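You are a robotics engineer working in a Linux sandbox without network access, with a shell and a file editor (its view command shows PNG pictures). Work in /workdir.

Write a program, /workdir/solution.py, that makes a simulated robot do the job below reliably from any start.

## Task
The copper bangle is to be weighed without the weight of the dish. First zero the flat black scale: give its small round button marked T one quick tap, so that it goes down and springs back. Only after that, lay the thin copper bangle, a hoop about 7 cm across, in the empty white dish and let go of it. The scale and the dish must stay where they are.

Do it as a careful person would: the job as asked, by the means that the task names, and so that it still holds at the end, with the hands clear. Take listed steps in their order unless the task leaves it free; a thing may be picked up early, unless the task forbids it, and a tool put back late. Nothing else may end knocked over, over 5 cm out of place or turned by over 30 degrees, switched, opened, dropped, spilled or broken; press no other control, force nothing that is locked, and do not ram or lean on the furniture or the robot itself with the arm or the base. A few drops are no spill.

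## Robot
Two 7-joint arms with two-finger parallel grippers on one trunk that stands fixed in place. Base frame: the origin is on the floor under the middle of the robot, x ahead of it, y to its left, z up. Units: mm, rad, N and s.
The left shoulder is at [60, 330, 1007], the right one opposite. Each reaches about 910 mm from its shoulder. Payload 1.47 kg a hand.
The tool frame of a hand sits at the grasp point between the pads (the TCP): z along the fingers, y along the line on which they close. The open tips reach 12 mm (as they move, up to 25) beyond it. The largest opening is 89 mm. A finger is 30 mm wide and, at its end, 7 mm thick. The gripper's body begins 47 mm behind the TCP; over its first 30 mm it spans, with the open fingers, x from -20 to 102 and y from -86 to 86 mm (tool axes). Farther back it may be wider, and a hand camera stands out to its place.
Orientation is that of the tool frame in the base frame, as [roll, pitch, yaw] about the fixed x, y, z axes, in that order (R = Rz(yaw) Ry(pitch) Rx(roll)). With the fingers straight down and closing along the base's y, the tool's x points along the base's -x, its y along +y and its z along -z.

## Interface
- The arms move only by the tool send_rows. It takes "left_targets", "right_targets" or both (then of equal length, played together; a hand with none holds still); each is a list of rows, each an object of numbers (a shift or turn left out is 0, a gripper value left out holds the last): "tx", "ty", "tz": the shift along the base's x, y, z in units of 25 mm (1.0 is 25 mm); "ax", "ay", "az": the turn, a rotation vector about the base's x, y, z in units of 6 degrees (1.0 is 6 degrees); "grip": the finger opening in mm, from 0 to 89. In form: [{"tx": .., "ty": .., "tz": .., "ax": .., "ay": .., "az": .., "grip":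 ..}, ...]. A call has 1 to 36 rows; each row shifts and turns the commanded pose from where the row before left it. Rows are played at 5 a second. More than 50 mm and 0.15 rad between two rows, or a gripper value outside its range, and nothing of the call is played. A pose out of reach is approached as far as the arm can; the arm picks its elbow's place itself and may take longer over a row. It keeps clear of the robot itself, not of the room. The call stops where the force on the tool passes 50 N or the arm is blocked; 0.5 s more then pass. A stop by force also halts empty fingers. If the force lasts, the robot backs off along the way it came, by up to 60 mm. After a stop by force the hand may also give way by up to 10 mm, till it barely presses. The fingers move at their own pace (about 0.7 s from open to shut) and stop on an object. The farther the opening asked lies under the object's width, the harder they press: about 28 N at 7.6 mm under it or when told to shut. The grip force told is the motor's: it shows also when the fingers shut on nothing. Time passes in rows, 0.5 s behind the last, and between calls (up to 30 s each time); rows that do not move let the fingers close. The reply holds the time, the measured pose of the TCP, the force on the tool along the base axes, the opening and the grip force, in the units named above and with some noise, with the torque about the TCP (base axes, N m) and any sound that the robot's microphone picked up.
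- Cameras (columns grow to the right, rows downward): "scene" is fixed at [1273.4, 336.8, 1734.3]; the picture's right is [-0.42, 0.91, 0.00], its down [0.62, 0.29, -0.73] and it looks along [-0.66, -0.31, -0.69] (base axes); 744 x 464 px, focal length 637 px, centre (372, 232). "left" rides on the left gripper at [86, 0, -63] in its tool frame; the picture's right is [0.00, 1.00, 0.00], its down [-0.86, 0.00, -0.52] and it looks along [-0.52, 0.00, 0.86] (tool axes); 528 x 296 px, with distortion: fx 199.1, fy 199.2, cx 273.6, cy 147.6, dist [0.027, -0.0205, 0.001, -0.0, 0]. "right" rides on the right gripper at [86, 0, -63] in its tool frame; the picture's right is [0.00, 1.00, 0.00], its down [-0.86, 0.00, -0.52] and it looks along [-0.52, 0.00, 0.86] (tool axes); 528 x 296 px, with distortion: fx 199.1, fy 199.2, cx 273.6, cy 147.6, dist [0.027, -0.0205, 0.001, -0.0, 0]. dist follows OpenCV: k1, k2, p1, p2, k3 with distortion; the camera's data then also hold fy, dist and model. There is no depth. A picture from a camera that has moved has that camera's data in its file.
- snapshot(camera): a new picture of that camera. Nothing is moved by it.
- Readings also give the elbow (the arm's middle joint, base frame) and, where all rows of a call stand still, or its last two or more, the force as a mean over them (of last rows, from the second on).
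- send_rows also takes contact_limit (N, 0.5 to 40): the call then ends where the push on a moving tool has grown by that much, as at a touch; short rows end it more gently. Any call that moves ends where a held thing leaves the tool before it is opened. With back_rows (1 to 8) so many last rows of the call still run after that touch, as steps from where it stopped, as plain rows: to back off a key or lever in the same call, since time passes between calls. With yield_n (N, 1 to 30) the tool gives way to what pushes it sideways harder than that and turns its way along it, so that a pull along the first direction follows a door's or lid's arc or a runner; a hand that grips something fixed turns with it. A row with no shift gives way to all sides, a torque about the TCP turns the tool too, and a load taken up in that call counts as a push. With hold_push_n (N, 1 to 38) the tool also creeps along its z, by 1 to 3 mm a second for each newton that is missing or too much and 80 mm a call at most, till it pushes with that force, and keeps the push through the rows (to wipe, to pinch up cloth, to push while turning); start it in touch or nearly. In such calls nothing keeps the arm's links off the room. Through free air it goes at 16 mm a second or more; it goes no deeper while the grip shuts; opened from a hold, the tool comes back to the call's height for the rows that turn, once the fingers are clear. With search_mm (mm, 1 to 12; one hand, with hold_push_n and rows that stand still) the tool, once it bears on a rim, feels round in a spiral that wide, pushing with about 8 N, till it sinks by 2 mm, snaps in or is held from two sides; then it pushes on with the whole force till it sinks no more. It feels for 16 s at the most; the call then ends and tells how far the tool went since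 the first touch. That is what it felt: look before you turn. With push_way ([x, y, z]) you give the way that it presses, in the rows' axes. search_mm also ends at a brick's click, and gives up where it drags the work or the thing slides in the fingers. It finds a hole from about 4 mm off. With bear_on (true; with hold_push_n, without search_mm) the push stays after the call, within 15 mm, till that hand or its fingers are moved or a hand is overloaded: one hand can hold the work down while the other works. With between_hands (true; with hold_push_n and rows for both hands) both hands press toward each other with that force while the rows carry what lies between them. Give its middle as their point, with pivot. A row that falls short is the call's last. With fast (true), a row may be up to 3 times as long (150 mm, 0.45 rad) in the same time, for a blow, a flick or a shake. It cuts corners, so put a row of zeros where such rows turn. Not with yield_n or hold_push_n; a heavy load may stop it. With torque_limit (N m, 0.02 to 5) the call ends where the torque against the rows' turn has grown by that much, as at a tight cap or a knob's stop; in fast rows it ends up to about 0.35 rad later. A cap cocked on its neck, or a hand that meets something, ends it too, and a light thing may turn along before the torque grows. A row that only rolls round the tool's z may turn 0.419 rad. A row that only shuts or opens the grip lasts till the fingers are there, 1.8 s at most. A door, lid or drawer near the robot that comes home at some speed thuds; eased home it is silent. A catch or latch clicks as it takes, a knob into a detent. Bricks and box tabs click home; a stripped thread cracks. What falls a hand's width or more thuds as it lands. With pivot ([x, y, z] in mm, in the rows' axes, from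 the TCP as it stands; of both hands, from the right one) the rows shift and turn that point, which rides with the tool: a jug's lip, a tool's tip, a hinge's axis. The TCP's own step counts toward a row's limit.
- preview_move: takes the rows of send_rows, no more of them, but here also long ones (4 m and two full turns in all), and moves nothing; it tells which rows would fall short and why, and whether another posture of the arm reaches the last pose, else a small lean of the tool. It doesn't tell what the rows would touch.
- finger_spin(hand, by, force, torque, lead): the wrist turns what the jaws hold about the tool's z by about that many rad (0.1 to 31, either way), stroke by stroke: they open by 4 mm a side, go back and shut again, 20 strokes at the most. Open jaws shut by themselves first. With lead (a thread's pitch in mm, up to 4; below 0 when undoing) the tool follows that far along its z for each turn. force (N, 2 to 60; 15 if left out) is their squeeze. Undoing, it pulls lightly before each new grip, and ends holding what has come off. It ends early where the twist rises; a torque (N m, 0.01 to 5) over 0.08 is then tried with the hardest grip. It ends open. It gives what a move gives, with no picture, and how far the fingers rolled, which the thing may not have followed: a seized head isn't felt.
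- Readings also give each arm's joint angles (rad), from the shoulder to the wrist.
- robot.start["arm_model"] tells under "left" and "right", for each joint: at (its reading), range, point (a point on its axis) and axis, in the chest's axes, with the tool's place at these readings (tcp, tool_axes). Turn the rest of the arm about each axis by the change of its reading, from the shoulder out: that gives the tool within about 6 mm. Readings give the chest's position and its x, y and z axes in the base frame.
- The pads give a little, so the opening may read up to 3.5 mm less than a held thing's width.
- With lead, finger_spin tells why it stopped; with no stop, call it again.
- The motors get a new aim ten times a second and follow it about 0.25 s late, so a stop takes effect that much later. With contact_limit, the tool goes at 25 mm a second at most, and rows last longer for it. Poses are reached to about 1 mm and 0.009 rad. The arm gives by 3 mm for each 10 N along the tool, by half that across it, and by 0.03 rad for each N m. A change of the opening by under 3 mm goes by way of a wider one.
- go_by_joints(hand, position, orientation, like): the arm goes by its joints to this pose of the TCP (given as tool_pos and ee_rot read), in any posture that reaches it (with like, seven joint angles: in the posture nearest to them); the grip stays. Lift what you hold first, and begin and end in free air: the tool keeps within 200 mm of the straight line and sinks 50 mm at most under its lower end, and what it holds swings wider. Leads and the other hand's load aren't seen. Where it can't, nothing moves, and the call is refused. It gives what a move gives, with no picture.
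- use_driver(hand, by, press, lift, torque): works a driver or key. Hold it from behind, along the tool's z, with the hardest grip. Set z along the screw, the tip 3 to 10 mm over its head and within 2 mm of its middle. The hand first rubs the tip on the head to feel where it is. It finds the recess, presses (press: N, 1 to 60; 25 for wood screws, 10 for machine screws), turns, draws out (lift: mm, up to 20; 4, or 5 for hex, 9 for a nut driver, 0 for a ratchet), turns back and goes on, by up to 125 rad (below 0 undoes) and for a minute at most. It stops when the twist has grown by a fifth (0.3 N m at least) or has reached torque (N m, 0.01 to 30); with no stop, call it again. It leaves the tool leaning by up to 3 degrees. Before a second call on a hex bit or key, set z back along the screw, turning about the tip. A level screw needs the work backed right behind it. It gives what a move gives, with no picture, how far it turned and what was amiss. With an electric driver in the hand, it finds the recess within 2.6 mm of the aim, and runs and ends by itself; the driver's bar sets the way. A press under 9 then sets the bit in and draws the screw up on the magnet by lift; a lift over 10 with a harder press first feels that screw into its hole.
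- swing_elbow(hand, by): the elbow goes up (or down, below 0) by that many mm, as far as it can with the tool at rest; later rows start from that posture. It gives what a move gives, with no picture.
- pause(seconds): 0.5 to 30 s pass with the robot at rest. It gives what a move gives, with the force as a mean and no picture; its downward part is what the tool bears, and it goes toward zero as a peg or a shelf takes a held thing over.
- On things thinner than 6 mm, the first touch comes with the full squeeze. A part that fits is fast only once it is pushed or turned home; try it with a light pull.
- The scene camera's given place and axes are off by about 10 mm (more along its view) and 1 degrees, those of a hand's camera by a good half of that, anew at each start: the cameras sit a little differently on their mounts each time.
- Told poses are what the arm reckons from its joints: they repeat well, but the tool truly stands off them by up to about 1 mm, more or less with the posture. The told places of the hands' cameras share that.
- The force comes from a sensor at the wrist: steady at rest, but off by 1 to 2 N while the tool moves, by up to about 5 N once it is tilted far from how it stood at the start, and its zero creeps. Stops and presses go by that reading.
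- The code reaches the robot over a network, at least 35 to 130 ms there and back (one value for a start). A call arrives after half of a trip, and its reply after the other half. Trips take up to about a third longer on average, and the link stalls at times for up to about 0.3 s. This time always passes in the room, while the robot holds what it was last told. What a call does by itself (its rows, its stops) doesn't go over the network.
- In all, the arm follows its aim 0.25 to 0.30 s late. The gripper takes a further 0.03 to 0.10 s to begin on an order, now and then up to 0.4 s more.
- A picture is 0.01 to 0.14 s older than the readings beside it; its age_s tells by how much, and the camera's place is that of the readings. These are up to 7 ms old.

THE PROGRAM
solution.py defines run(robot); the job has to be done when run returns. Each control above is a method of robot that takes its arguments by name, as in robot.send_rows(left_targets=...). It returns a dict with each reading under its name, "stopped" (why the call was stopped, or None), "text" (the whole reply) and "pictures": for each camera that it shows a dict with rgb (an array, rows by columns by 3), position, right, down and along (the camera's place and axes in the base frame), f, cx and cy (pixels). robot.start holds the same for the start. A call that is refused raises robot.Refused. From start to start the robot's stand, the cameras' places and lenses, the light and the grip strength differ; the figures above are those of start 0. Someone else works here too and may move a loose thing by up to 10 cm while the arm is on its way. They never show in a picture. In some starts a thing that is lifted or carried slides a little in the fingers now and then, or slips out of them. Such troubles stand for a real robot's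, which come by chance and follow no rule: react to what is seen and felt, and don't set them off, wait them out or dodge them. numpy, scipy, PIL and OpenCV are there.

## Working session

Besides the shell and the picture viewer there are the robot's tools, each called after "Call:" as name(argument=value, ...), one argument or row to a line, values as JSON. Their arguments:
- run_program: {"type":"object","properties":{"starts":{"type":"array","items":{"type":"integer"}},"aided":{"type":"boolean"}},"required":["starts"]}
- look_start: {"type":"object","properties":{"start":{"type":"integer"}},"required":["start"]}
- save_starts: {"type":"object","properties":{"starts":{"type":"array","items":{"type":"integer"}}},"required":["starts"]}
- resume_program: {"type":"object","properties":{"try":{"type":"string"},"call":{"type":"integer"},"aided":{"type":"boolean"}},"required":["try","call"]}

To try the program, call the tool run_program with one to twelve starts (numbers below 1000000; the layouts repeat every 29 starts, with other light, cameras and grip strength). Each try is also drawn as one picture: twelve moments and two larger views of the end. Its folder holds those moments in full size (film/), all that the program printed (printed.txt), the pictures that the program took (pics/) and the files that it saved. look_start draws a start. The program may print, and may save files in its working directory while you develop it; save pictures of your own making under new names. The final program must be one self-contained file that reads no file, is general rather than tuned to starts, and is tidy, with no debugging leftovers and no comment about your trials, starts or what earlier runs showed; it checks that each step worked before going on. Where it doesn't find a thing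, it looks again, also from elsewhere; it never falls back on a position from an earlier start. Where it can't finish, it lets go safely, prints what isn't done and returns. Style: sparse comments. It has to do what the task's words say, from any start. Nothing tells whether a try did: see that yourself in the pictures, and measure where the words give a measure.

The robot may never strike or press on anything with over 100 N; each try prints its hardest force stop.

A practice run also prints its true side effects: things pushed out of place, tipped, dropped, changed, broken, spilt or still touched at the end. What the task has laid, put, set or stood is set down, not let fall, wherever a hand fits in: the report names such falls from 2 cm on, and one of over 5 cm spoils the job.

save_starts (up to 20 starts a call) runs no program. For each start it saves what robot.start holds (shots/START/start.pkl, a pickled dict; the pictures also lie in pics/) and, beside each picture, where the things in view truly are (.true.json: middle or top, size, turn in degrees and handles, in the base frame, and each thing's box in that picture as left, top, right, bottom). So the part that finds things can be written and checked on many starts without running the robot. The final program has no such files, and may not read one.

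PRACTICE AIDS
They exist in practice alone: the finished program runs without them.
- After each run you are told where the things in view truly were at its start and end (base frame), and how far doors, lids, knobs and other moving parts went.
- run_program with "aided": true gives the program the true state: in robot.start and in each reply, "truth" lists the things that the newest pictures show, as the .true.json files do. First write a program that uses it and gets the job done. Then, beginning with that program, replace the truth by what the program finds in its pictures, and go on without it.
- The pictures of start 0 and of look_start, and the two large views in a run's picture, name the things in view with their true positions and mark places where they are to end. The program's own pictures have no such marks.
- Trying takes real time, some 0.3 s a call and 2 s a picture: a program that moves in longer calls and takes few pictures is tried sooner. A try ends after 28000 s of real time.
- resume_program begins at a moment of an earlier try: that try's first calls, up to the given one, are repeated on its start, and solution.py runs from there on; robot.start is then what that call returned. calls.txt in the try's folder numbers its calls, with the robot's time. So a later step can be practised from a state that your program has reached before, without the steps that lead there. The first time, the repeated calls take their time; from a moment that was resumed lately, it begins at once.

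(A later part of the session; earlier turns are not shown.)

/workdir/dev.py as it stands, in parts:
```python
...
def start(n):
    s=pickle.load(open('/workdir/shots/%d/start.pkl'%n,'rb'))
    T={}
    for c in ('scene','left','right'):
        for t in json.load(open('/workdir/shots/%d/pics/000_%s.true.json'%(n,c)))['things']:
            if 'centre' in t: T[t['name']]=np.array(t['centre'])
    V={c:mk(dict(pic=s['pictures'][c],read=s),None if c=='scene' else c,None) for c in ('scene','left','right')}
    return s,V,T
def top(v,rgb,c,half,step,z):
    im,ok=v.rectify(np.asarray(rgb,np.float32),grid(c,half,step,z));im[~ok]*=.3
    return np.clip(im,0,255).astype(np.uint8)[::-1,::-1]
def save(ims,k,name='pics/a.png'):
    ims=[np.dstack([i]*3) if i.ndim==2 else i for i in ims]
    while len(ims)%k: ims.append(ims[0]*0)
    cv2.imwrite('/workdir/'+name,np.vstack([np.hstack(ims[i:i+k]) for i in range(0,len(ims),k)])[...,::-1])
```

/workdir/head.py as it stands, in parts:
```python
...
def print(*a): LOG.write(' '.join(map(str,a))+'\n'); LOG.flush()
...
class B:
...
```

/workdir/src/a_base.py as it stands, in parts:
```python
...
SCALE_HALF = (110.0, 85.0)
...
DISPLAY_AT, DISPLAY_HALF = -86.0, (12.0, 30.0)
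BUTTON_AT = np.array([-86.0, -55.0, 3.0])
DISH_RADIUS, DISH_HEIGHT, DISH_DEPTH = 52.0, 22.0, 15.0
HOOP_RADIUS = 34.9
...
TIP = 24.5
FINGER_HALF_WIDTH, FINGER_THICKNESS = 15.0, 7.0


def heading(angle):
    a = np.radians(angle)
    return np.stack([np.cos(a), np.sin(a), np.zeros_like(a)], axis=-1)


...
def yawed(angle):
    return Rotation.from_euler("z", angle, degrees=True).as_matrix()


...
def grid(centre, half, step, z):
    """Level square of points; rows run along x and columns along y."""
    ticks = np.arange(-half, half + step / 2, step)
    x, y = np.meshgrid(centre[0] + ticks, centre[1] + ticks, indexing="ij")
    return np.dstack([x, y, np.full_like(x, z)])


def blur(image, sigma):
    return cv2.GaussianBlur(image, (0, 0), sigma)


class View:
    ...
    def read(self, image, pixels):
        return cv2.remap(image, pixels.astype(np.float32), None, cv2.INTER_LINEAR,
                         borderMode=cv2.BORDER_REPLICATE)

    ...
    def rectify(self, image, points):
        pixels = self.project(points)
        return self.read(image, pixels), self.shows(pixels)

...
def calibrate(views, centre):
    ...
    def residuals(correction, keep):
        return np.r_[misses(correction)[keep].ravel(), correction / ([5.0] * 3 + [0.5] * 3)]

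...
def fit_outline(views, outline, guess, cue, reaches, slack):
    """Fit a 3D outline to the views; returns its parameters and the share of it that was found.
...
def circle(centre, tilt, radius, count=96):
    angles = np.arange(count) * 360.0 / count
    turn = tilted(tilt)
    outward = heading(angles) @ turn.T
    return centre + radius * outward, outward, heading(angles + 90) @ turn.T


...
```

View /workdir/pics/a.png

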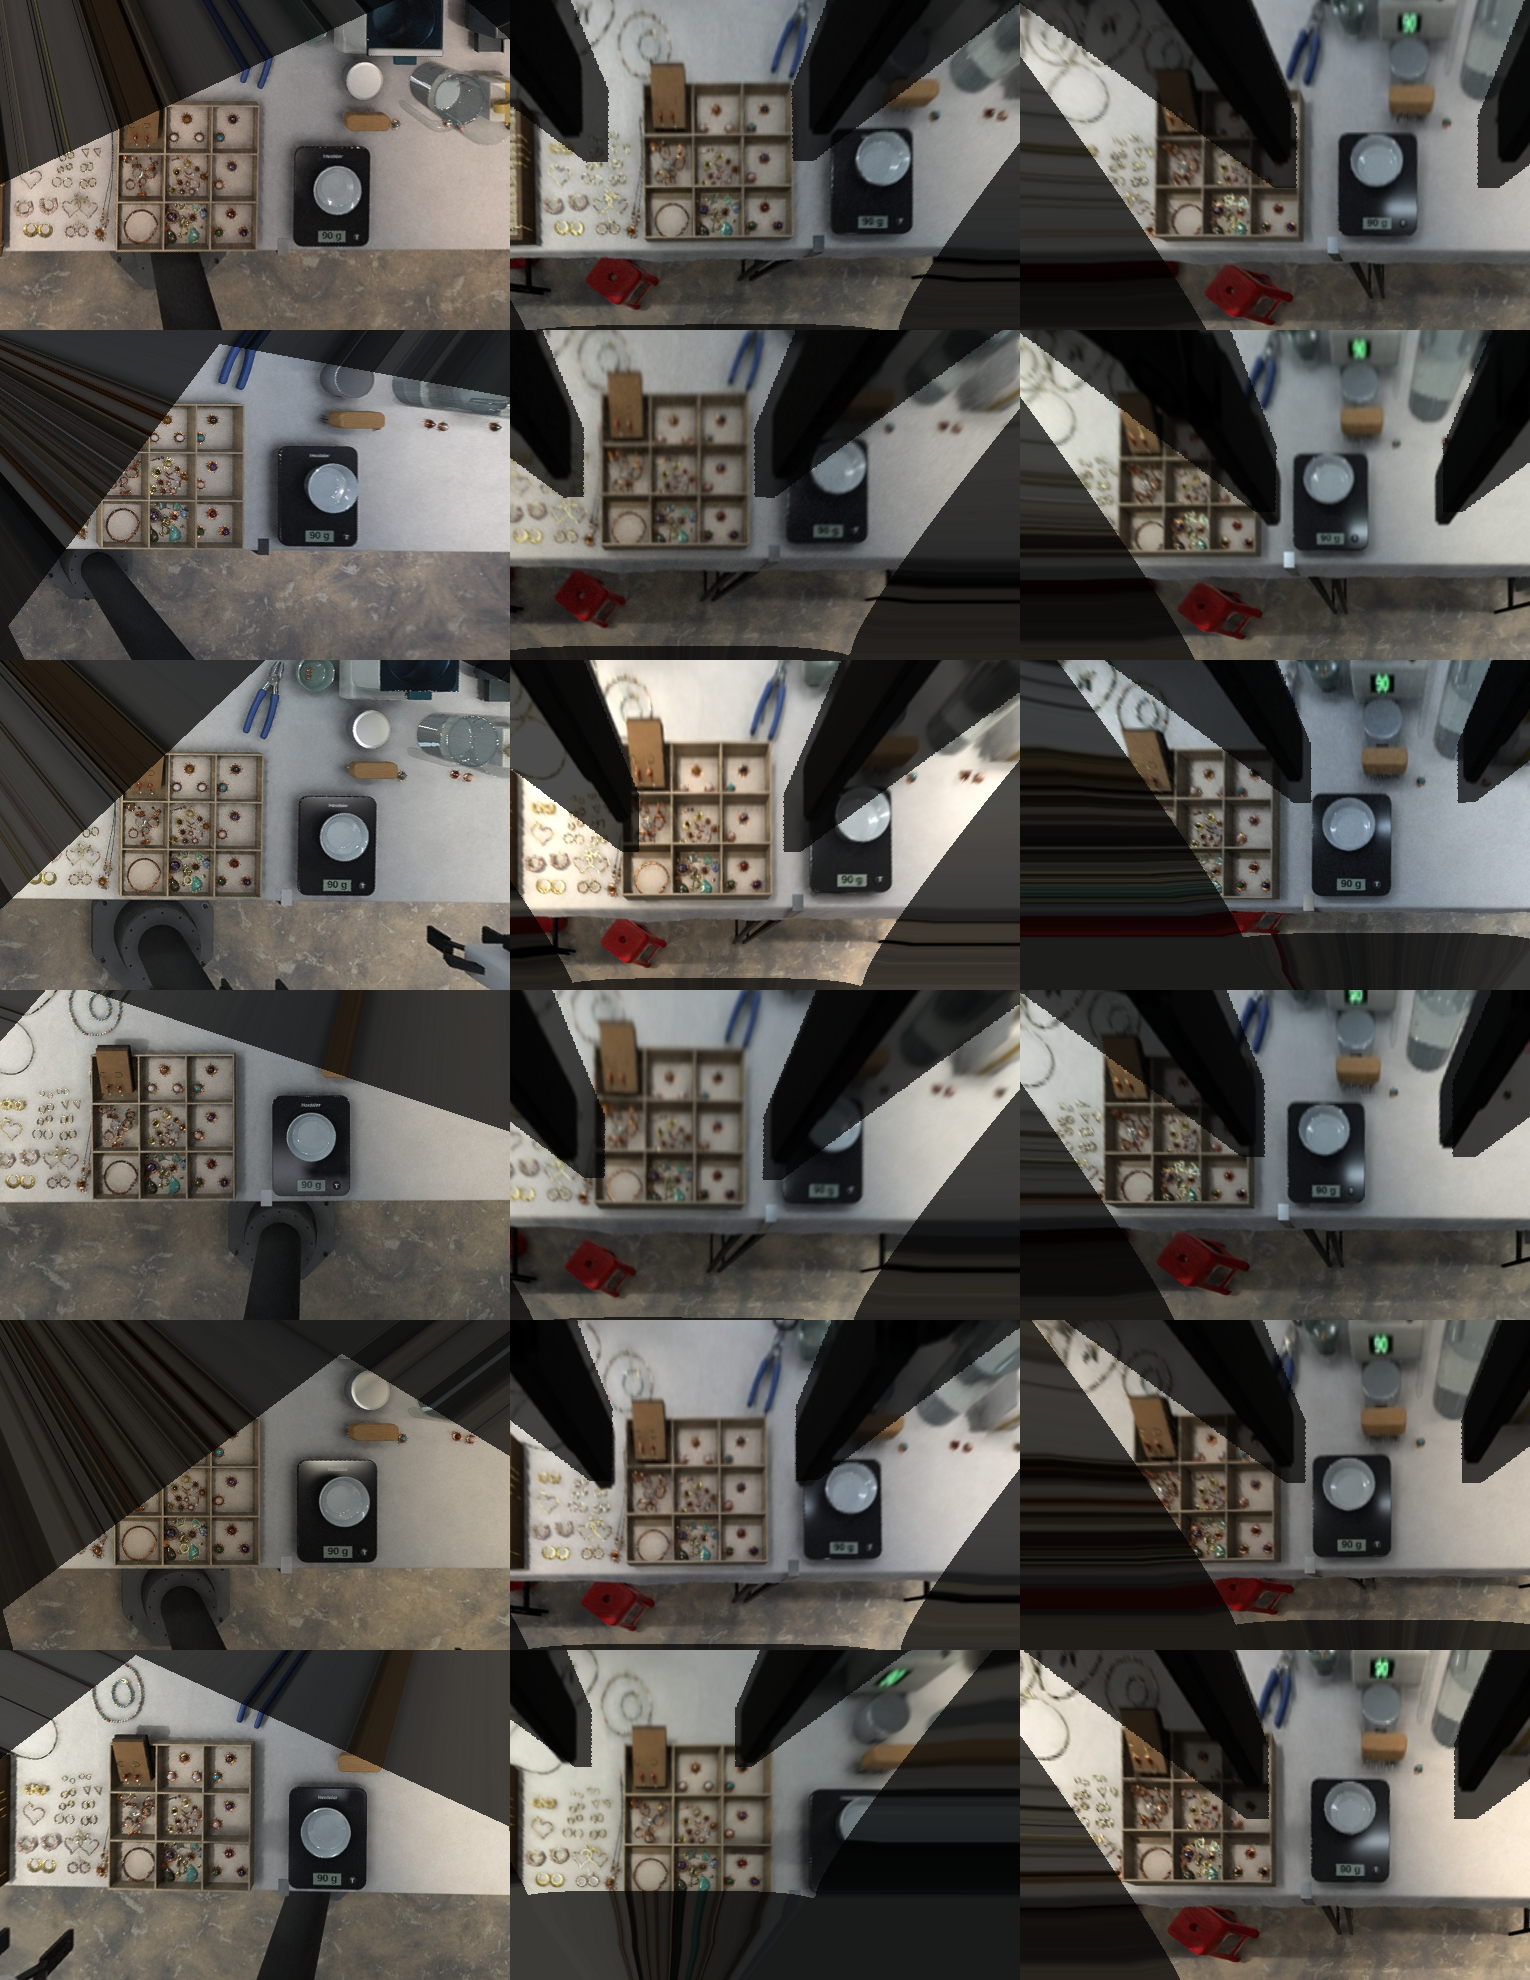

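```bash
cd /workdir && cat > src/b_find.py <<'EOF'


def peaks(score, count, spacing):
    """Indices of the best local maxima; the last two axes are the level ones."""
    flat = score.reshape(-1, *score.shape[-2:])
    best = flat.max(axis=0)
    rows, cols = np.nonzero((best == ndimage.maximum_filter(best, spacing)) & (best > 0))
    order = np.argsort(-best[rows, cols])[:count]
    return [(*np.unravel_index(flat[:, r, c].argmax(), score.shape[:-2]), r, c)
            for r, c in zip(rows[order], cols[order])]


def scale_template(yaw, step):
    """Top view of a dark scale with its pale display and dish, and of the bench round it."""
    x, y, _ = np.moveaxis(grid((0, 0), 150, step, 0) @ yawed(yaw), -1, 0)
    outside = np.maximum(np.abs(x) - SCALE_HALF[0], np.abs(y) - SCALE_HALF[1])
    display = (np.abs(x - DISPLAY_AT) < DISPLAY_HALF[0]) & (np.abs(y) < DISPLAY_HALF[1])
    dish = np.hypot(x - PLATTER_AT, y) < DISH_RADIUS
    return blur(np.float32((outside > 0) | display | dish), 0.8), np.float32(outside < 15)


def search_scale(views, centre, half, heights, yaws, step=6.0):
    """Likely scales, best first; a scale is the middle of its top and its yaw."""
    templates = [scale_template(yaw, step) for yaw in yaws]
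    margin = len(templates[0][0]) // 2
    scores = []
    for z in heights:
        points = grid(centre, half + margin * step, step, z)
        total = 0
        for view in views:
            image, valid = view.rectify(blur(view.grey, 1.0), points)
            if valid.any():
                image = np.where(valid, image - image[valid].mean(), 0).astype(np.float32)
                total = total + np.array([match(image, valid, *t) for t in templates])
        scores.append(total + np.zeros((len(yaws), *np.subtract(points.shape[:2], 2 * margin))))
    places = grid(centre, half + margin * step, step, 0)[margin:, margin:]
    return [np.r_[places[r, c, :2], heights[h], yaws[k]]
            for h, k, r, c in peaks(np.array(scores), 4, int(100 / step))]


def match(image, valid, template, mask):
    """Squared correlation with a masked template, less where little of it is in view."""
    def total(picture, kernel):
        return cv2.matchTemplate(np.float32(picture), kernel, cv2.TM_CCORR) / mask.sum()

    pattern = (template - template[mask > 0].mean()) * mask
    spread = total(image ** 2, mask) - total(image, mask) ** 2 + 0.02
    agreement = total(image, pattern) / np.sqrt(spread * pattern[mask > 0].var())
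    return np.maximum(agreement, 0) ** 2 * total(valid, mask)


def on_scale(scale, local):
    return scale[:3] + np.asarray(local, float) @ yawed(scale[3]).T


def rectangle(middle, half, corner, light_side):
    """Points, directions away from the light side and tangents of four straight edges."""
    parts = []
    for k in range(4):
        normal, tangent = heading(90.0 * k), heading(90.0 * k + 90)
        length = half[1 - k % 2] - corner
        along = np.linspace(-length, length, int(np.sqrt(length) * 3))[:, None]
        points = middle + half[k % 2] * normal + along * tangent
        parts.append(np.broadcast_arrays(points, light_side * normal, tangent))
    return np.concatenate(parts, axis=1)


SCALE_EDGES = np.concatenate([rectangle(np.zeros(3), SCALE_HALF, 20, -1),
                              rectangle(np.array([DISPLAY_AT, 0, 0]), DISPLAY_HALF, 2, 1)], axis=1)


def fit_scale(views, guess, reaches=(16, 10, 6, 3), slack=(40, 40, 40, 15), mount=None):
    """Given the mount of the views' camera, this corrects that too."""
    def outline(p):
        if mount is not None:
            mount[:] = p[4:]
        return on_scale(p, SCALE_EDGES[0]), *SCALE_EDGES[1:] @ yawed(p[3]).T

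    if mount is not None:
        guess, slack = np.r_[guess, mount], np.r_[slack, MOUNT_SLACK]
    scale, support = fit_outline(views, outline, guess, light_inside, reaches, np.array(slack, float))
    return scale[:4], support


def copper_map(view, points, step):
    """How much each point of a top view looks like thin copper wire, from 0 to 1."""
    red, valid = view.rectify(view.red, points)
    width = int(10 / step) | 1
    kernel = cv2.getStructuringElement(cv2.MORPH_ELLIPSE, (width, width))
    ridge = cv2.morphologyEx(blur(red, 1.2 / step), cv2.MORPH_TOPHAT, kernel)
    return np.clip((ridge - 0.02) / 0.1, 0, 1) * valid


def search_hoop(views, centre, half, heights, tilts=((0, 0),), step=2.0):
    """Likely hoops, best first, each with its score: copper all round and little within."""
    margin = int(HOOP_RADIUS / step) + 2
    layers = [grid(centre, half + margin * step, step, z) for z in heights]
    copper = np.array([np.mean([copper_map(v, points, step) for v in views], axis=0) for points in layers])
    size = copper.shape[1] - 2 * margin

    def along(tilt, radius):
        total = 0
        for x, y, z in circle(np.zeros(3), tilt, radius, 40)[0]:
            levels = np.abs(np.subtract.outer(np.add(heights, z), heights)).argmin(axis=1)
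            row, col = margin + round(x / step), margin + round(y / step)
            total = total + copper[levels, row:row + size, col:col + size]
        return total / 40

    scores = np.array([along(t, HOOP_RADIUS) - along(t, HOOP_RADIUS - 9) for t in tilts])
    return [(np.r_[layers[h][r + margin, c + margin], tilts[k]], scores[k, h, r, c])
            for k, h, r, c in peaks(scores, 3, int(40 / step))]
EOF
python3 - <<'EOF'
import re
s=open('/workdir/src/a_base.py').read()
s=s.replace("BUTTON_AT = np.array","PLATTER_AT = 28.0\nBUTTON_AT = np.array")
s=s.replace("FINGER_HALF_WIDTH, FINGER_THICKNESS = 15.0, 7.0\n","FINGER_HALF_WIDTH, FINGER_THICKNESS = 15.0, 7.0\nMOUNT_SLACK = np.array([5.0, 5.0, 5.0, 0.5, 0.5, 0.5])\n")
s=s.replace("correction / ([5.0] * 3 + [0.5] * 3)","correction / MOUNT_SLACK")
open('/workdir/src/a_base.py','w').write(s)
EOF
cat > t3.py <<'EOF'
from dev import *
for n in range(int(sys.argv[1]),40,2):
    s,V,T=start(n);t0=time.time()
    C=search_scale(list(V.values()),(600,0),560,np.arange(600,950,25.),np.arange(-180,180,15.));t1=time.time()
    sc=np.r_[T['bench scale']+[0,0,9],0]
    f=[fit_scale([V[c]],C[0]) for c in ('scene','right')]
    out='%2d %s %.1fs '%(n,C[0]-sc,t1-t0)+' '.join('%s %.2f'%(p-sc,q) for p,q in f)
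    for c in ('scene','left'):
        H=search_hoop([V[c]],(600,0),560,[757.])
        out+=' | '+' '.join('%d:%.2f'%(np.linalg.norm(h[:2]-T['copper bangle'][:2]),q) for h,q in H[:2])
    print(out,flush=True)
EOF
(OMP_NUM_THREADS=1 python3 t3.py 0 > o0 &  OMP_NUM_THREADS=1 python3 t3.py 1 > o1; wait); cat o0 o1
```

```text
 0 [ 8. -4.  7.  0.] 2.3s [-15.5   2.1  -6.2   0.1] 0.32 [ 5.3 -6.7 -3.9 -0.1] 0.62 | 53:0.63 82:0.23 | 187:0.32 172:0.31
 2 [ 2. -6.  7.  0.] 2.3s [ 6.7 -9.1 -6.1 -0.6] 0.96 [ 4.9 -0.  -3.  -0.3] 0.96 | 14:0.83 115:0.25 | 9:0.52 145:0.29
 4 [ 14.  20. -18.   0.] 2.2s [  5.3  16.5 -33.4   0.5] 0.88 [ 1.2 -0.3  6.8 -0.6] 0.66 | 27:0.45 122:0.20 | 207:0.38 212:0.26
 6 [-4.  6.  7.  0.] 2.4s [-1.5  3.2 13.7  0.6] 0.89 [-0.2 -6.2 -5.9 -0.1] 0.88 | 254:0.16 269:0.16 | 177:0.35 161:0.34
 8 [2. 8. 7. 0.] 2.6s [ 9.8  3.3 -6.2  0.5] 0.85 [  7.    3.1 -12.5   0.4] 0.62 | 11:0.86 76:0.25 | 5:0.37 163:0.28
10 [-10.  -6.   7.   0.] 3.3s [-18.3 -24.7  -4.4  -2.4] 0.43 [-9.7 -3.  -7.9 -0.1] 0.83 | 13:0.89 156:0.25 | 6:0.49 164:0.29
12 [2. 8. 7. 0.] 2.6s [-9.1  4.9 -7.4 -0.4] 0.41 [3.  5.4 0.  0.1] 0.82 | 23:0.72 119:0.24 | 8:0.26 142:0.25
14 [-4.  0.  7.  0.] 2.9s [ 4.3  7.2 17.5  0.1] 0.85 [ 3.  -0.2 -5.2  0.2] 0.83 | 6:0.90 62:0.26 | 9:0.32 163:0.32
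16 [0. 4. 7. 0.] 2.5s [-2.5 -7.2 -5.  -0.5] 0.93 [1.7 7.2 0.2 0.6] 0.71 | 6:0.86 73:0.21 | 203:0.29 197:0.28
18 [12. 12.  7.  0.] 3.4s [ 2.1 13.1 -7.3 -0.6] 0.59 [-4.8  2.9 -1.7  0.8] 0.63 | 31:0.74 152:0.24 | 187:0.36 153:0.29
20 [  54.  444. -143.   90.] 2.7s [  47.8  451.2 -142.2   88.4] 0.20 [  57.3  445.7 -149.3   90.9] 0.55 | 13:0.87 93:0.22 | 230:0.31 191:0.28
22 [ 12.   6. -18.   0.] 2.8s [  7.7  18.6 -12.2   0.8] 0.84 [ 0.5  4.6 -5.2  0.3] 0.65 | 20:0.67 112:0.24 | 7:0.44 206:0.27
24 [6. 6. 7. 0.] 2.9s [ 8.3 10.8  6.4  0.9] 0.88 [ 1.   3.1 -5.8  0.6] 0.66 | 6:0.86 154:0.25 | 215:0.35 186:0.27
26 [-12.   6.   7.   0.] 2.8s [-15.    3.5   1.1   0.3] 0.84 [ 3.   6.8 -5.1 -0.4] 0.63 | 15:0.91 91:0.24 | 208:0.35 176:0.27
28 [0. 0. 7. 0.] 2.5s [-12.2  -5.3 -14.8   0.3] 1.00 [ 2.6  6.6 -2.5  0.6] 0.79 | 19:0.59 213:0.24 | 2:0.37 213:0.27
30 [-6. -2.  7.  0.] 2.4s [ 5.2  1.2 -1.   0.2] 0.89 [-2.8 -6.5  1.8 -0.2] 0.62 | 5:0.39 205:0.21 | 214:0.31 234:0.25
32 [-6. -6.  7.  0.] 2.7s [ 8.  -1.   8.8  0.4] 0.86 [  6.2  -2.8 -14.7   0.6] 0.54 | 2:0.82 99:0.27 | 8:0.30 196:0.27
34 [ 6. -8.  7.  0.] 2.7s [ -1.   -7.8 -14.5  -0.7] 0.91 [  5.8   4.3 -12.    0.2] 0.72 | 25:0.42 289:0.23 | 2:0.40 162:0.28
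36 [-12.   0.   7.   0.] 2.6s [-13.1   2.4   4.    0.6] 0.84 [  5.    1.4 -12.3   0.2] 0.60 | 17:0.86 57:0.21 | 9:0.65 134:0.23
38 [  0.  -2. -18.   0.] 3.2s [ 0.9 12.3 -9.7 -0.8] 0.93 [ 0.4 -9.9 -7.1 -0.8] 0.62 | 16:0.87 69:0.25 | 214:0.36 232:0.24
 1 [ 0. -2.  7.  0.] 2.3s [  0.5 -14.7  -4.4  -0. ] 0.75 [  0.   -0.4 -22.8   0.1] 0.71 | 11:0.85 150:0.34 | 187:0.25 203:0.24
 3 [  0.   6.   7. -15.] 2.5s [-4.   3.4 -8.8 -0.7] 0.86 [-0.2 -0.6 -3.3 -0.1] 0.65 | 12:0.90 142:0.32 | 7:0.64 176:0.29
 5 [ 18.  -2. -18.   0.] 2.4s [24.3 -3.7 -2.3  0.2] 0.98 [  8.8   7.2 -10.7   0.2] 0.77 | 23:0.55 294:0.22 | 204:0.28 225:0.25
 7 [0. 0. 7. 0.] 2.5s [10.3  8.9 20.  -0.3] 0.95 [ 1.6 -4.1 -6.1  0.2] 0.89 | 11:0.92 206:0.27 | 4:0.39 201:0.33
 9 [  6.  -8. -18.   0.] 2.9s [14.2  1.8 -3.4 -0.6] 0.83 [  1.8  -6.5 -17.   -0.4] 0.72 | 21:0.62 115:0.21 | 15:0.31 171:0.24
11 [6. 0. 7. 0.] 2.9s [14.5  9.5 19.9  0.5] 0.80 [-2.6  3.2 -6.9  0.7] 0.76 | 1:0.80 103:0.22 | 3:0.55 176:0.29
13 [-18.  -8. -43. -75.] 3.0s [-50.3 -45.5 -89.2 -89. ] 0.39 [  36.1    3.8 -113.4  -89.9] 0.41 | 22:0.56 133:0.22 | 191:0.35 6:0.32
15 [12. -6.  7.  0.] 2.5s [ 12.4 -12.7   0.5  -0.2] 0.84 [ 3.9 -6.  -6.7 -0.2] 0.53 | 14:0.89 129:0.35 | 224:0.27 249:0.25
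17 [ 2. -6.  7.  0.] 2.5s [11.9 -8.3  6.3  1.2] 0.75 [  6.7   0.5 -11.7  -0.4] 0.74 | 14:0.63 218:0.22 | 8:0.48 133:0.25
19 [2. 0. 7. 0.] 2.6s [ 8.4 -3.1 -3.8 -0.3] 0.94 [ 0.1  0.3 -4.   0.6] 0.72 | 11:0.30 115:0.26 | 171:0.30 185:0.24
21 [8. 6. 7. 0.] 2.9s [ 4.4  8.9 -2.1 -0.7] 0.78 [12.2  3.5 -1.9 -0. ] 0.82 | 15:0.43 116:0.26 | 7:0.66 88:0.18
23 [-16.   6.   7.   0.] 2.9s [-14.3   7.6   9.8  -0.2] 0.95 [  2.3  -1.3 -10.3  -0.3] 0.75 | 29:0.30 150:0.19 | 189:0.26 9:0.26
25 [-6.  0.  7.  0.] 2.8s [-2.3 -3.3  7.5 -0.2] 0.91 [  1.4  11.  -10.6   0.8] 0.99 | 6:0.86 99:0.24 | 204:0.28 221:0.25
27 [-12.  -6.  32.   0.] 2.7s [-18.8  -6.    6.3   0.8] 0.74 [ 4.7  1.5 -5.3  0.8] 0.62 | 37:0.29 71:0.22 | 11:0.40 216:0.25
29 [-4.  2.  7.  0.] 2.2s [-21.4   7.6  10.6   0.4] 0.86 [ 1.1  0.1 -1.3  0.1] 0.95 | 36:0.73 138:0.23 | 188:0.28 177:0.27
31 [-4. 24.  7.  0.] 2.8s [ -7.6  24.9 -11.   -0.2] 0.96 [-0.  21.4 -4.3 -0.5] 0.40 | 24:0.47 112:0.25 | 2:0.35 164:0.27
33 [-4.  2.  7.  0.] 3.1s [-0.5  3.1  9.3 -0.2] 0.94 [  3.9   1.2 -13.   -0.3] 0.78 | 1:0.90 102:0.25 | 3:0.54 175:0.31
35 [  8.  -6. -18.   0.] 2.3s [ 12.6  -8.7 -12.2  -1.2] 0.88 [-4.6  0.3 -3.3 -0.1] 0.89 | 33:0.35 233:0.17 | 2:0.43 177:0.27
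37 [  32.  434. -143.   90.] 2.4s [ -58.4  370.6 -332.5   91.2] 0.57 [  55.1  486.5 -187.4   88.5] 0.53 | 26:0.88 112:0.22 | 200:0.34 213:0.26
39 [-10. -12.   7.   0.] 2.3s [-19.7  -0.9  -0.3  -0. ] 0.88 [-4.6 -6.5 -0.3  0.2] 0.91 | 17:0.86 130:0.34 | 4:0.29 183:0.26
```

```bash
cd /workdir && cat > t2.py <<'EOF'
from dev import *
o=[]
for n in (13,20,37,6,4,23):
    s,V,T=start(n)
    for c in ('scene','left','right'):
        o.append(top(V[c],s['pictures'][c]['rgb'],(650,0),560,2.2,760)[80:-100])
    P=grid((650,0),560,2.2,757)
    o.append((np.dstack([copper_map(V[c],P,2.2) for c in ('left','scene','scene')])*255).astype(np.uint8)[::-1,::-1][80:-100])
save(o,4)
EOF
python3 t2.py
```

```text
(no output)
```

View /workdir/pics/a.png

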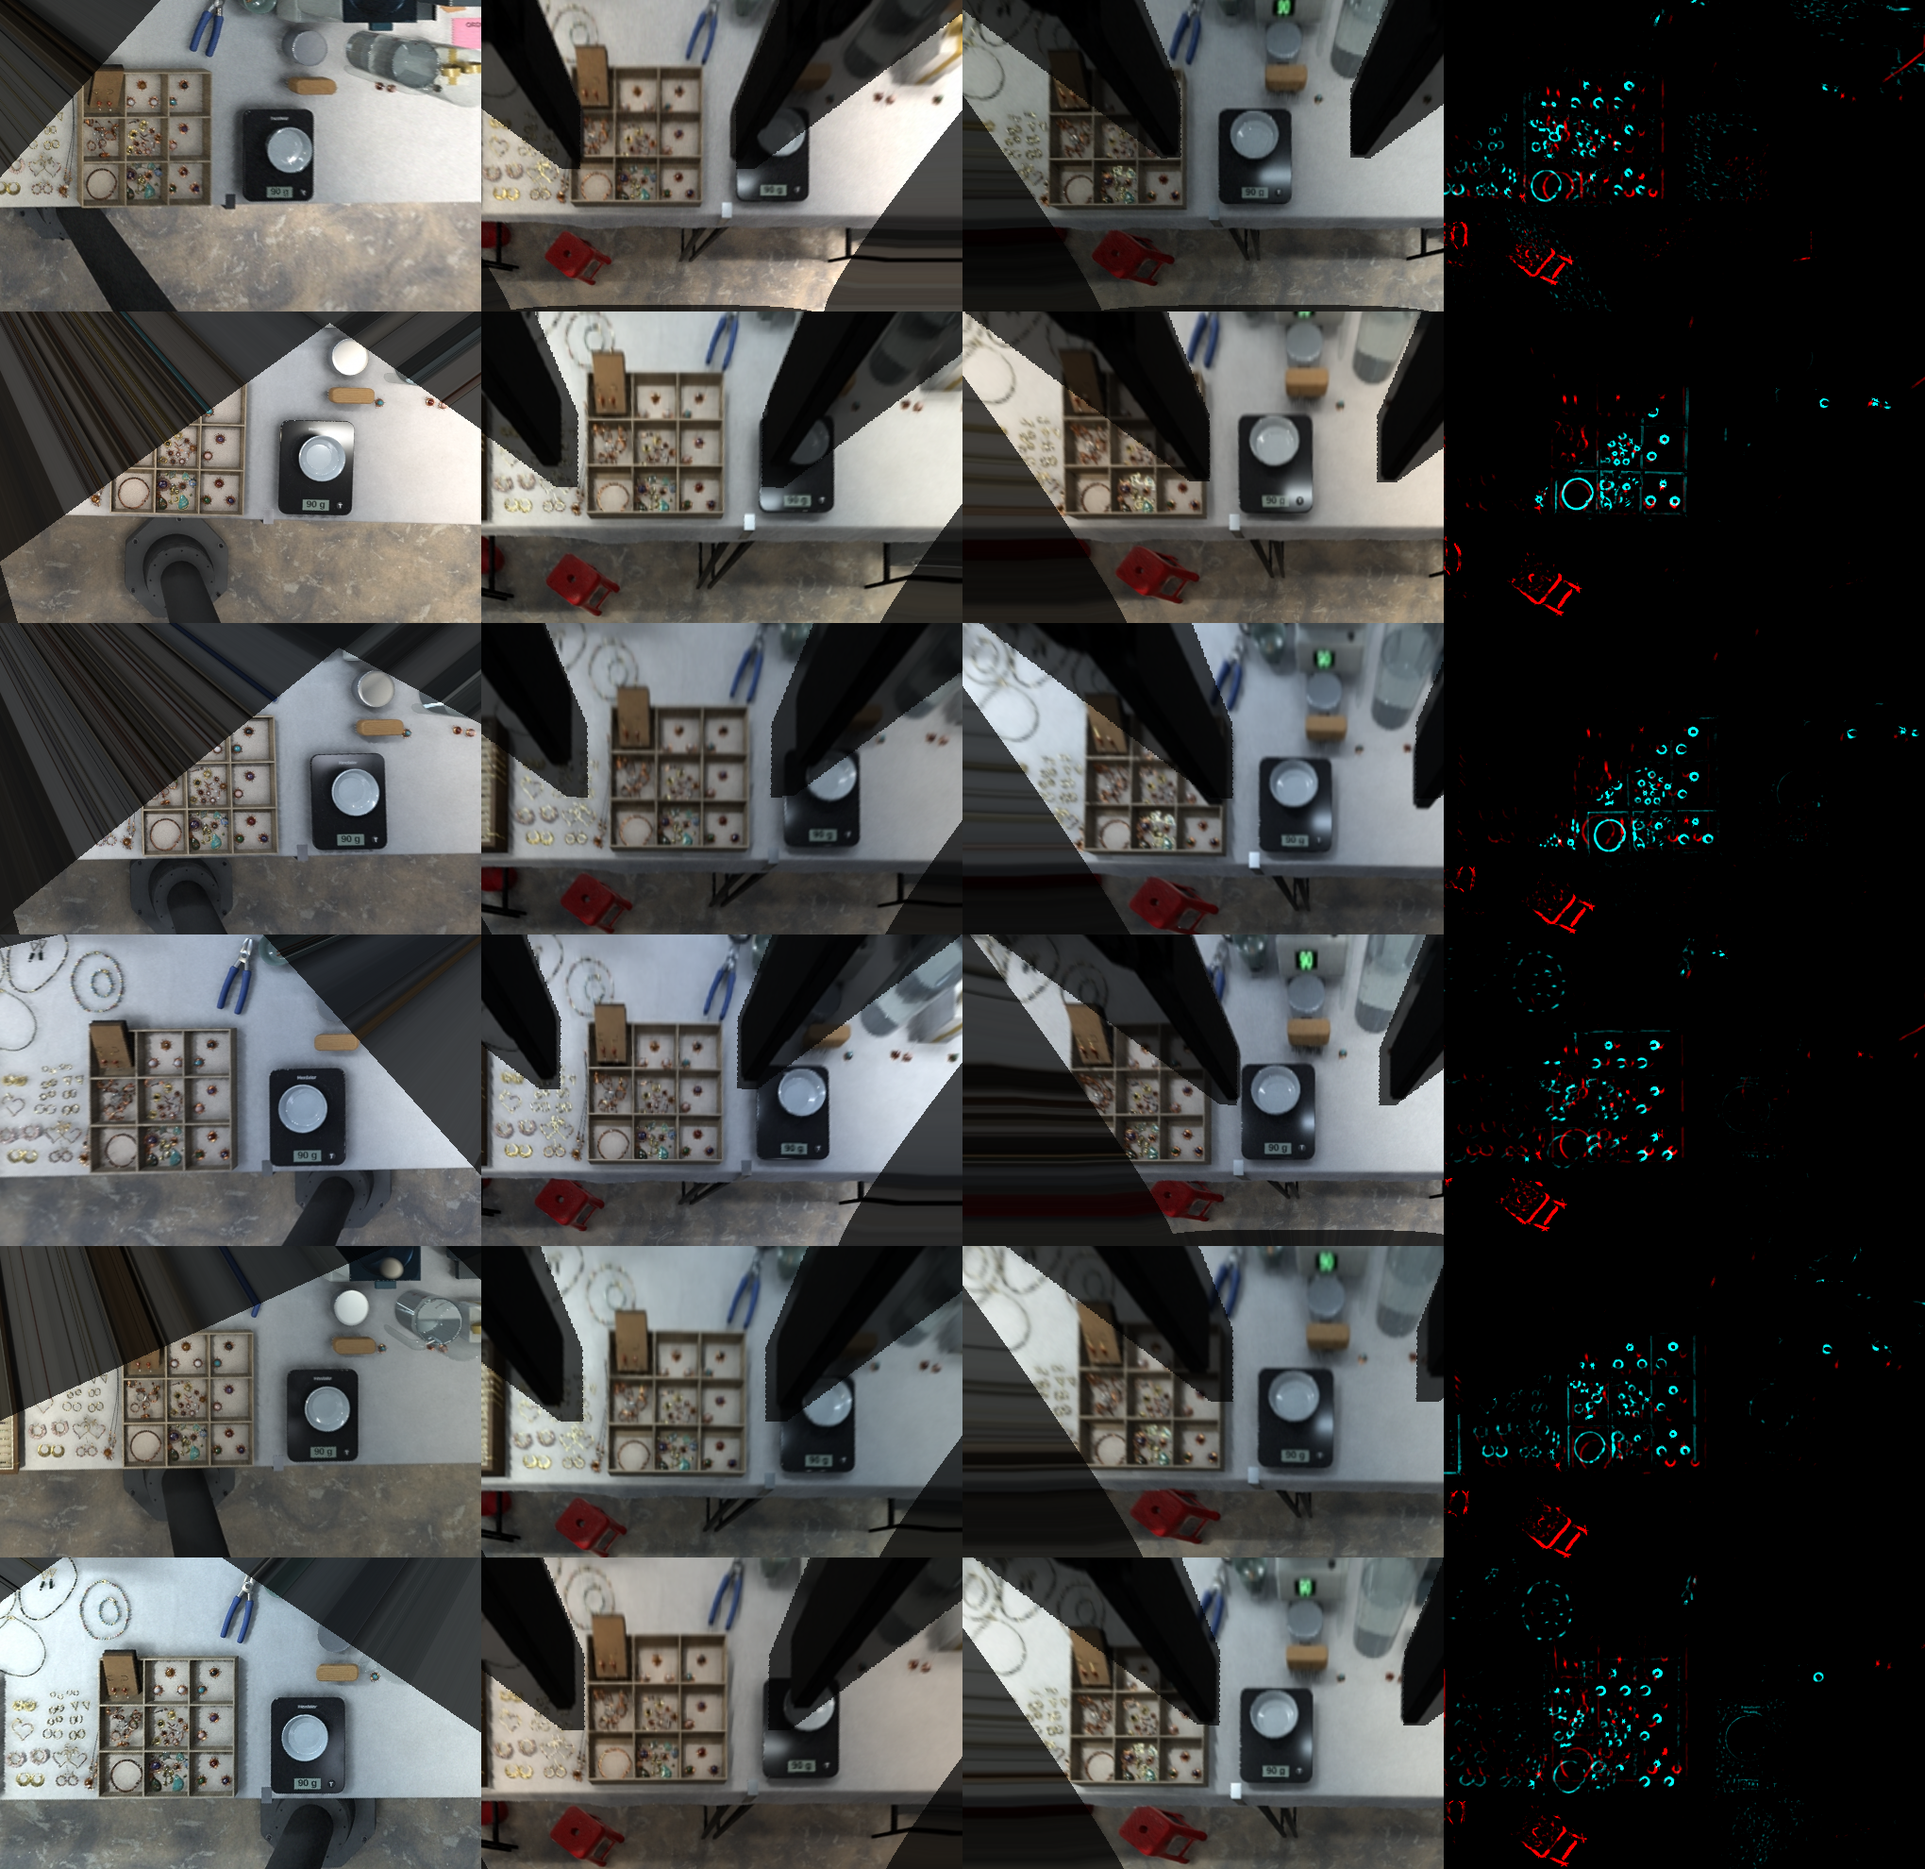

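```bash
cd /workdir && python3 - <<'EOF'
s=open('src/b_find.py').read()
a=s.index('def search_scale');b=s.index('def on_scale')
s=s[:a]+'''def likeness(image, valid, template, mask):
    """Correlation with a masked template, less where little of it is in view."""
    def mean(picture, kernel):
        return cv2.matchTemplate(np.float32(picture), kernel, cv2.TM_CCORR) / mask.sum()

    image = np.where(valid, image - image[valid].mean(), 0)
    pattern = (template - template[mask > 0].mean()) * mask
    spread = mean(image ** 2, mask) - mean(image, mask) ** 2 + 0.02
    correlation = mean(image, pattern) / np.sqrt(spread * pattern[mask > 0].var())
    return np.maximum(correlation, 0) * mean(valid, mask)


def search_scale(views, centre, half, heights, yaws, step=6.0):
    """Likely scales, best first; a scale is the middle of its top and its yaw."""
    templates = [scale_template(yaw, step) for yaw in yaws]
    margin = len(templates[0][0]) // 2
    layers = [grid(centre, half + margin * step, step, z) for z in heights]
    size = len(layers[0]) - 2 * margin
    scores = np.zeros((len(heights), len(yaws), size, size), np.float32)
    for (h, points), view in product(enumerate(layers), views):
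        image, valid = view.rectify(blur(view.grey, 1.0), points)
        for k, template in enumerate(templates if valid.any() else []):
            score = likeness(image, valid, *template) ** 4
            # The cameras disagree by a few cells.
            scores[h, k] += 0.3 * score + cv2.dilate(score, np.ones((7, 7), np.uint8))
    return [np.r_[layers[h][r + margin, c + margin], yaws[k]]
            for h, k, r, c in peaks(scores, 3, int(100 / step))]


'''+s[b:]
a=s.index('def copper_map')
s=s[:a]+'''def wire_votes(view, points, step, normals):
    """For each normal, how much a top view looks like copper wire lying across it (-1 to 1)."""
    image, valid = view.rectify(view.red - DARK * view.grey, points)
    image = blur(image, SIG / step)
    xx, xy, yy = (cv2.Sobel(image, cv2.CV_32F, *order) / (2 * step) ** 2 for order in ((0, 2), (1, 1), (2, 0)))
    bends = [xx * (x * x) + xy * (2 * x * y) + yy * (y * y) for x, y, _ in normals.tolist()]
    return np.tanh(np.array(bends) / -SOFT) * valid

DARK=0.1;SIG=2.0;SOFT=0.003

def search_hoop(views, centre, half, heights, tilts=((0, 0),), step=2.0):
    """Likely hoops, best first, each with its score."""
    margin, count = int(HOOP_RADIUS / step) + 2, 32
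    layers = [grid(centre, half + margin * step, step, z) for z in heights]
    normals = heading(np.arange(count // 2) * 360.0 / count)
    votes = np.array([np.mean([wire_votes(v, points, step, normals) for v in views], axis=0)
                      for points in layers])
    size = len(layers[0]) - 2 * margin
    scores = np.zeros((len(tilts), len(heights), size, size), np.float32)
    for score, tilt in zip(scores, tilts):
        for k, (x, y, z) in enumerate(circle(np.zeros(3), tilt, HOOP_RADIUS, count)[0]):
            levels = np.abs(np.subtract.outer(np.add(heights, z), heights)).argmin(axis=1)
            row, col = margin + round(x / step), margin + round(y / step)
            score += votes[levels, k % len(normals), row:row + size, col:col + size] / count
    return [(np.r_[layers[h][r + margin, c + margin], tilts[k]], scores[k, h, r, c])
            for k, h, r, c in peaks(scores, 3, int(40 / step))]
'''
open('src/b_find.py','w').write(s)
EOF
cat > t4.py <<'EOF'
import dev
from dev import *
D=[start(n) for n in range(40)]
for dark,sig,soft in [(0,2,.003),(.1,2,.003),(.25,2,.005),(.1,2,.001),(.1,3,.002),(.1,2,.006),(0,2.5,.001)]:
    dev.DARK,dev.SIG,dev.SOFT=dark,sig,soft
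    out=''
    for c in ('scene','left'):
        G=[];B=[]
        for s,V,T in D:
            H=search_hoop([V[c]],(700,0),450,[757.])
            d=[np.linalg.norm(h[:2]-T['copper bangle'][:2]) for h,q in H]
            G.append(max([q for (h,q),e in zip(H,d) if e<60]+[0]));B.append(max([q for (h,q),e in zip(H,d) if e>=60]))
        G=np.array(G);B=np.array(B)
        out+=' | %s wins %d good %s bad %s'%(c,(G>B).sum(),np.percentile(G,[0,10,50])*100,np.percentile(B,[50,100])*100)
    print(dark,sig,soft,out,flush=True)
EOF
cat > t3.py <<'EOF'
from dev import *
for n in range(40):
    s,V,T=start(n);t0=time.time()
    C=search_scale(list(V.values()),(600,0),560,np.arange(600,950,25.),np.arange(-180,180,15.));t1=time.time()
    sc=np.r_[T['bench scale']+[0,0,9],0]
    print(n,C[0]-sc,end=' ; ',flush=True)
EOF
(OMP_NUM_THREADS=1 python3 t3.py > o0 &  OMP_NUM_THREADS=1 python3 t4.py > o1; wait); cat o0; echo; cat o1
```

```text
0 [-28.  44. -18.   0.] ; 1 [ 0. -2.  7.  0.] ; 2 [ 2. -6.  7.  0.] ; 3 [0. 0. 7. 0.] ; 4 [ 14.  20. -18.   0.] ; 5 [ 18.  -2. -18.   0.] ; 6 [-4.  6.  7.  0.] ; 7 [0. 0. 7. 0.] ; 8 [2. 8. 7. 0.] ; 9 [  6.  -8. -18.   0.] ; 10 [-10.  -6.   7.   0.] ; 11 [ 6. -6.  7.  0.] ; 12 [  8.  -4. -18.   0.] ; 13 [ 12.  -2. -18.   0.] ; 14 [-4. -6.  7.  0.] ; 15 [ 36.   6.   7. -90.] ; 16 [  30.  430. -118.   90.] ; 17 [ 2. -6.  7.  0.] ; 18 [ 12.  12. -18.   0.] ; 19 [  2.   6. -18.   0.] ; 20 [  54.  444. -143.   90.] ; 21 [8. 6. 7. 0.] ; 22 [ 36. -12. -68. -90.] ; 23 [-16.   6.   7.   0.] ; 24 [6. 6. 7. 0.] ; 25 [-6.  0.  7.  0.] ; 26 [-12.   6.   7.   0.] ; 27 [-18.  -6.   7.   0.] ; 28 [ 0. -6.  7.  0.] ; 29 [-16.   8.   7.   0.] ; 30 [-6. -2.  7.  0.] ; 31 [  8.   6. -18.   0.] ; 32 [-6. -6.  7.  0.] ; 33 [-4. -4.  7.  0.] ; 34 [ 12.   4. -18.   0.] ; 35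 [  8.  -6. -18.   0.] ; 36 [-12.   0.   7.   0.] ; 37 [  2. -16.   7.   0.] ; 38 [  0.   4. -18.   0.] ; 39 [-4. -6.  7.  0.] ; 
0 2 0.003  | scene wins 40 good [49.6 70.3 84.3] bad [49.8 58.2] | left wins 36 good [56.2 60.2 72.9] bad [57.1 72.1]
0.1 2 0.003  | scene wins 40 good [56.4 71.  86.3] bad [53.8 67.6] | left wins 37 good [50.7 64.3 71.6] bad [58.  72.9]
0.25 2 0.005  | scene wins 38 good [52.8 67.5 84.4] bad [54.2 68.6] | left wins 33 good [ 0.  54.4 65.2] bad [54.4 69.4]
0.1 2 0.001  | scene wins 38 good [ 0.  73.3 87.5] bad [66.7 78. ] | left wins 27 good [ 0.  68.3 75.8] bad [72.5 80.6]
0.1 3 0.002  | scene wins 40 good [63.4 80.5 93.7] bad [58.9 71.9] | left wins 34 good [ 0.  69.7 78.2] bad [66.7 79.7]
0.1 2 0.006  | scene wins 40 good [44.2 65.3 82.3] bad [42.7 52.5] | left wins 30 good [44.4 50.2 60.6] bad [50.8 64.5]
0 2.5 0.001  | scene wins 40 good [71.9 82.  92.1] bad [64.2 74.4] | left wins 39 good [68.4 80.7 86.4] bad [71.3 82.7]
```

```bash
cd /workdir && cat > t2.py <<'EOF'
from dev import *
o=[]
for n in (16,20,22,15):
    s,V,T=start(n)
    sc=np.r_[T['bench scale']+[0,0,9],0]
    C=search_scale(list(V.values()),(600,0),560,np.arange(600,950,25.),np.arange(-180,180,15.))
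    for cand in (sc,C[0]):
        t=scale_template(cand[3],6.);o.append(cv2.resize((t[0]*200*t[1]+50*t[1]).astype(np.uint8),(240,240),interpolation=0))
        for c in V:
            im,ok=V[c].rectify(blur(V[c].grey,1.),grid(cand,180,6.,cand[2]))
            print(n,c,'%.2f'%(likeness(im,ok,*t).max() if ok.any() else 0),end=' ; ')
            o.append(cv2.resize(np.clip((im-2.5)*80*(.3+.7*ok),0,255).astype(np.uint8),(240,240),interpolation=0))
        print()
save(o,8)
EOF
python3 t2.py
```

```text
16 scene 0.45 ; 16 left 0.28 ; 16 right 0.61 ; 
16 scene 0.03 ; 16 left 0.61 ; 16 right 0.49 ; 
20 scene 0.55 ; 20 left 0.18 ; 20 right 0.60 ; 
20 scene 0.02 ; 20 left 0.63 ; 20 right 0.51 ; 
22 scene 0.59 ; 22 left 0.25 ; 22 right 0.53 ; 
22 scene 0.72 ; 22 left 0.11 ; 22 right 0.09 ; 
15 scene 0.55 ; 15 left 0.24 ; 15 right 0.58 ; 
15 scene 0.63 ; 15 left 0.19 ; 15 right 0.48 ; 
```

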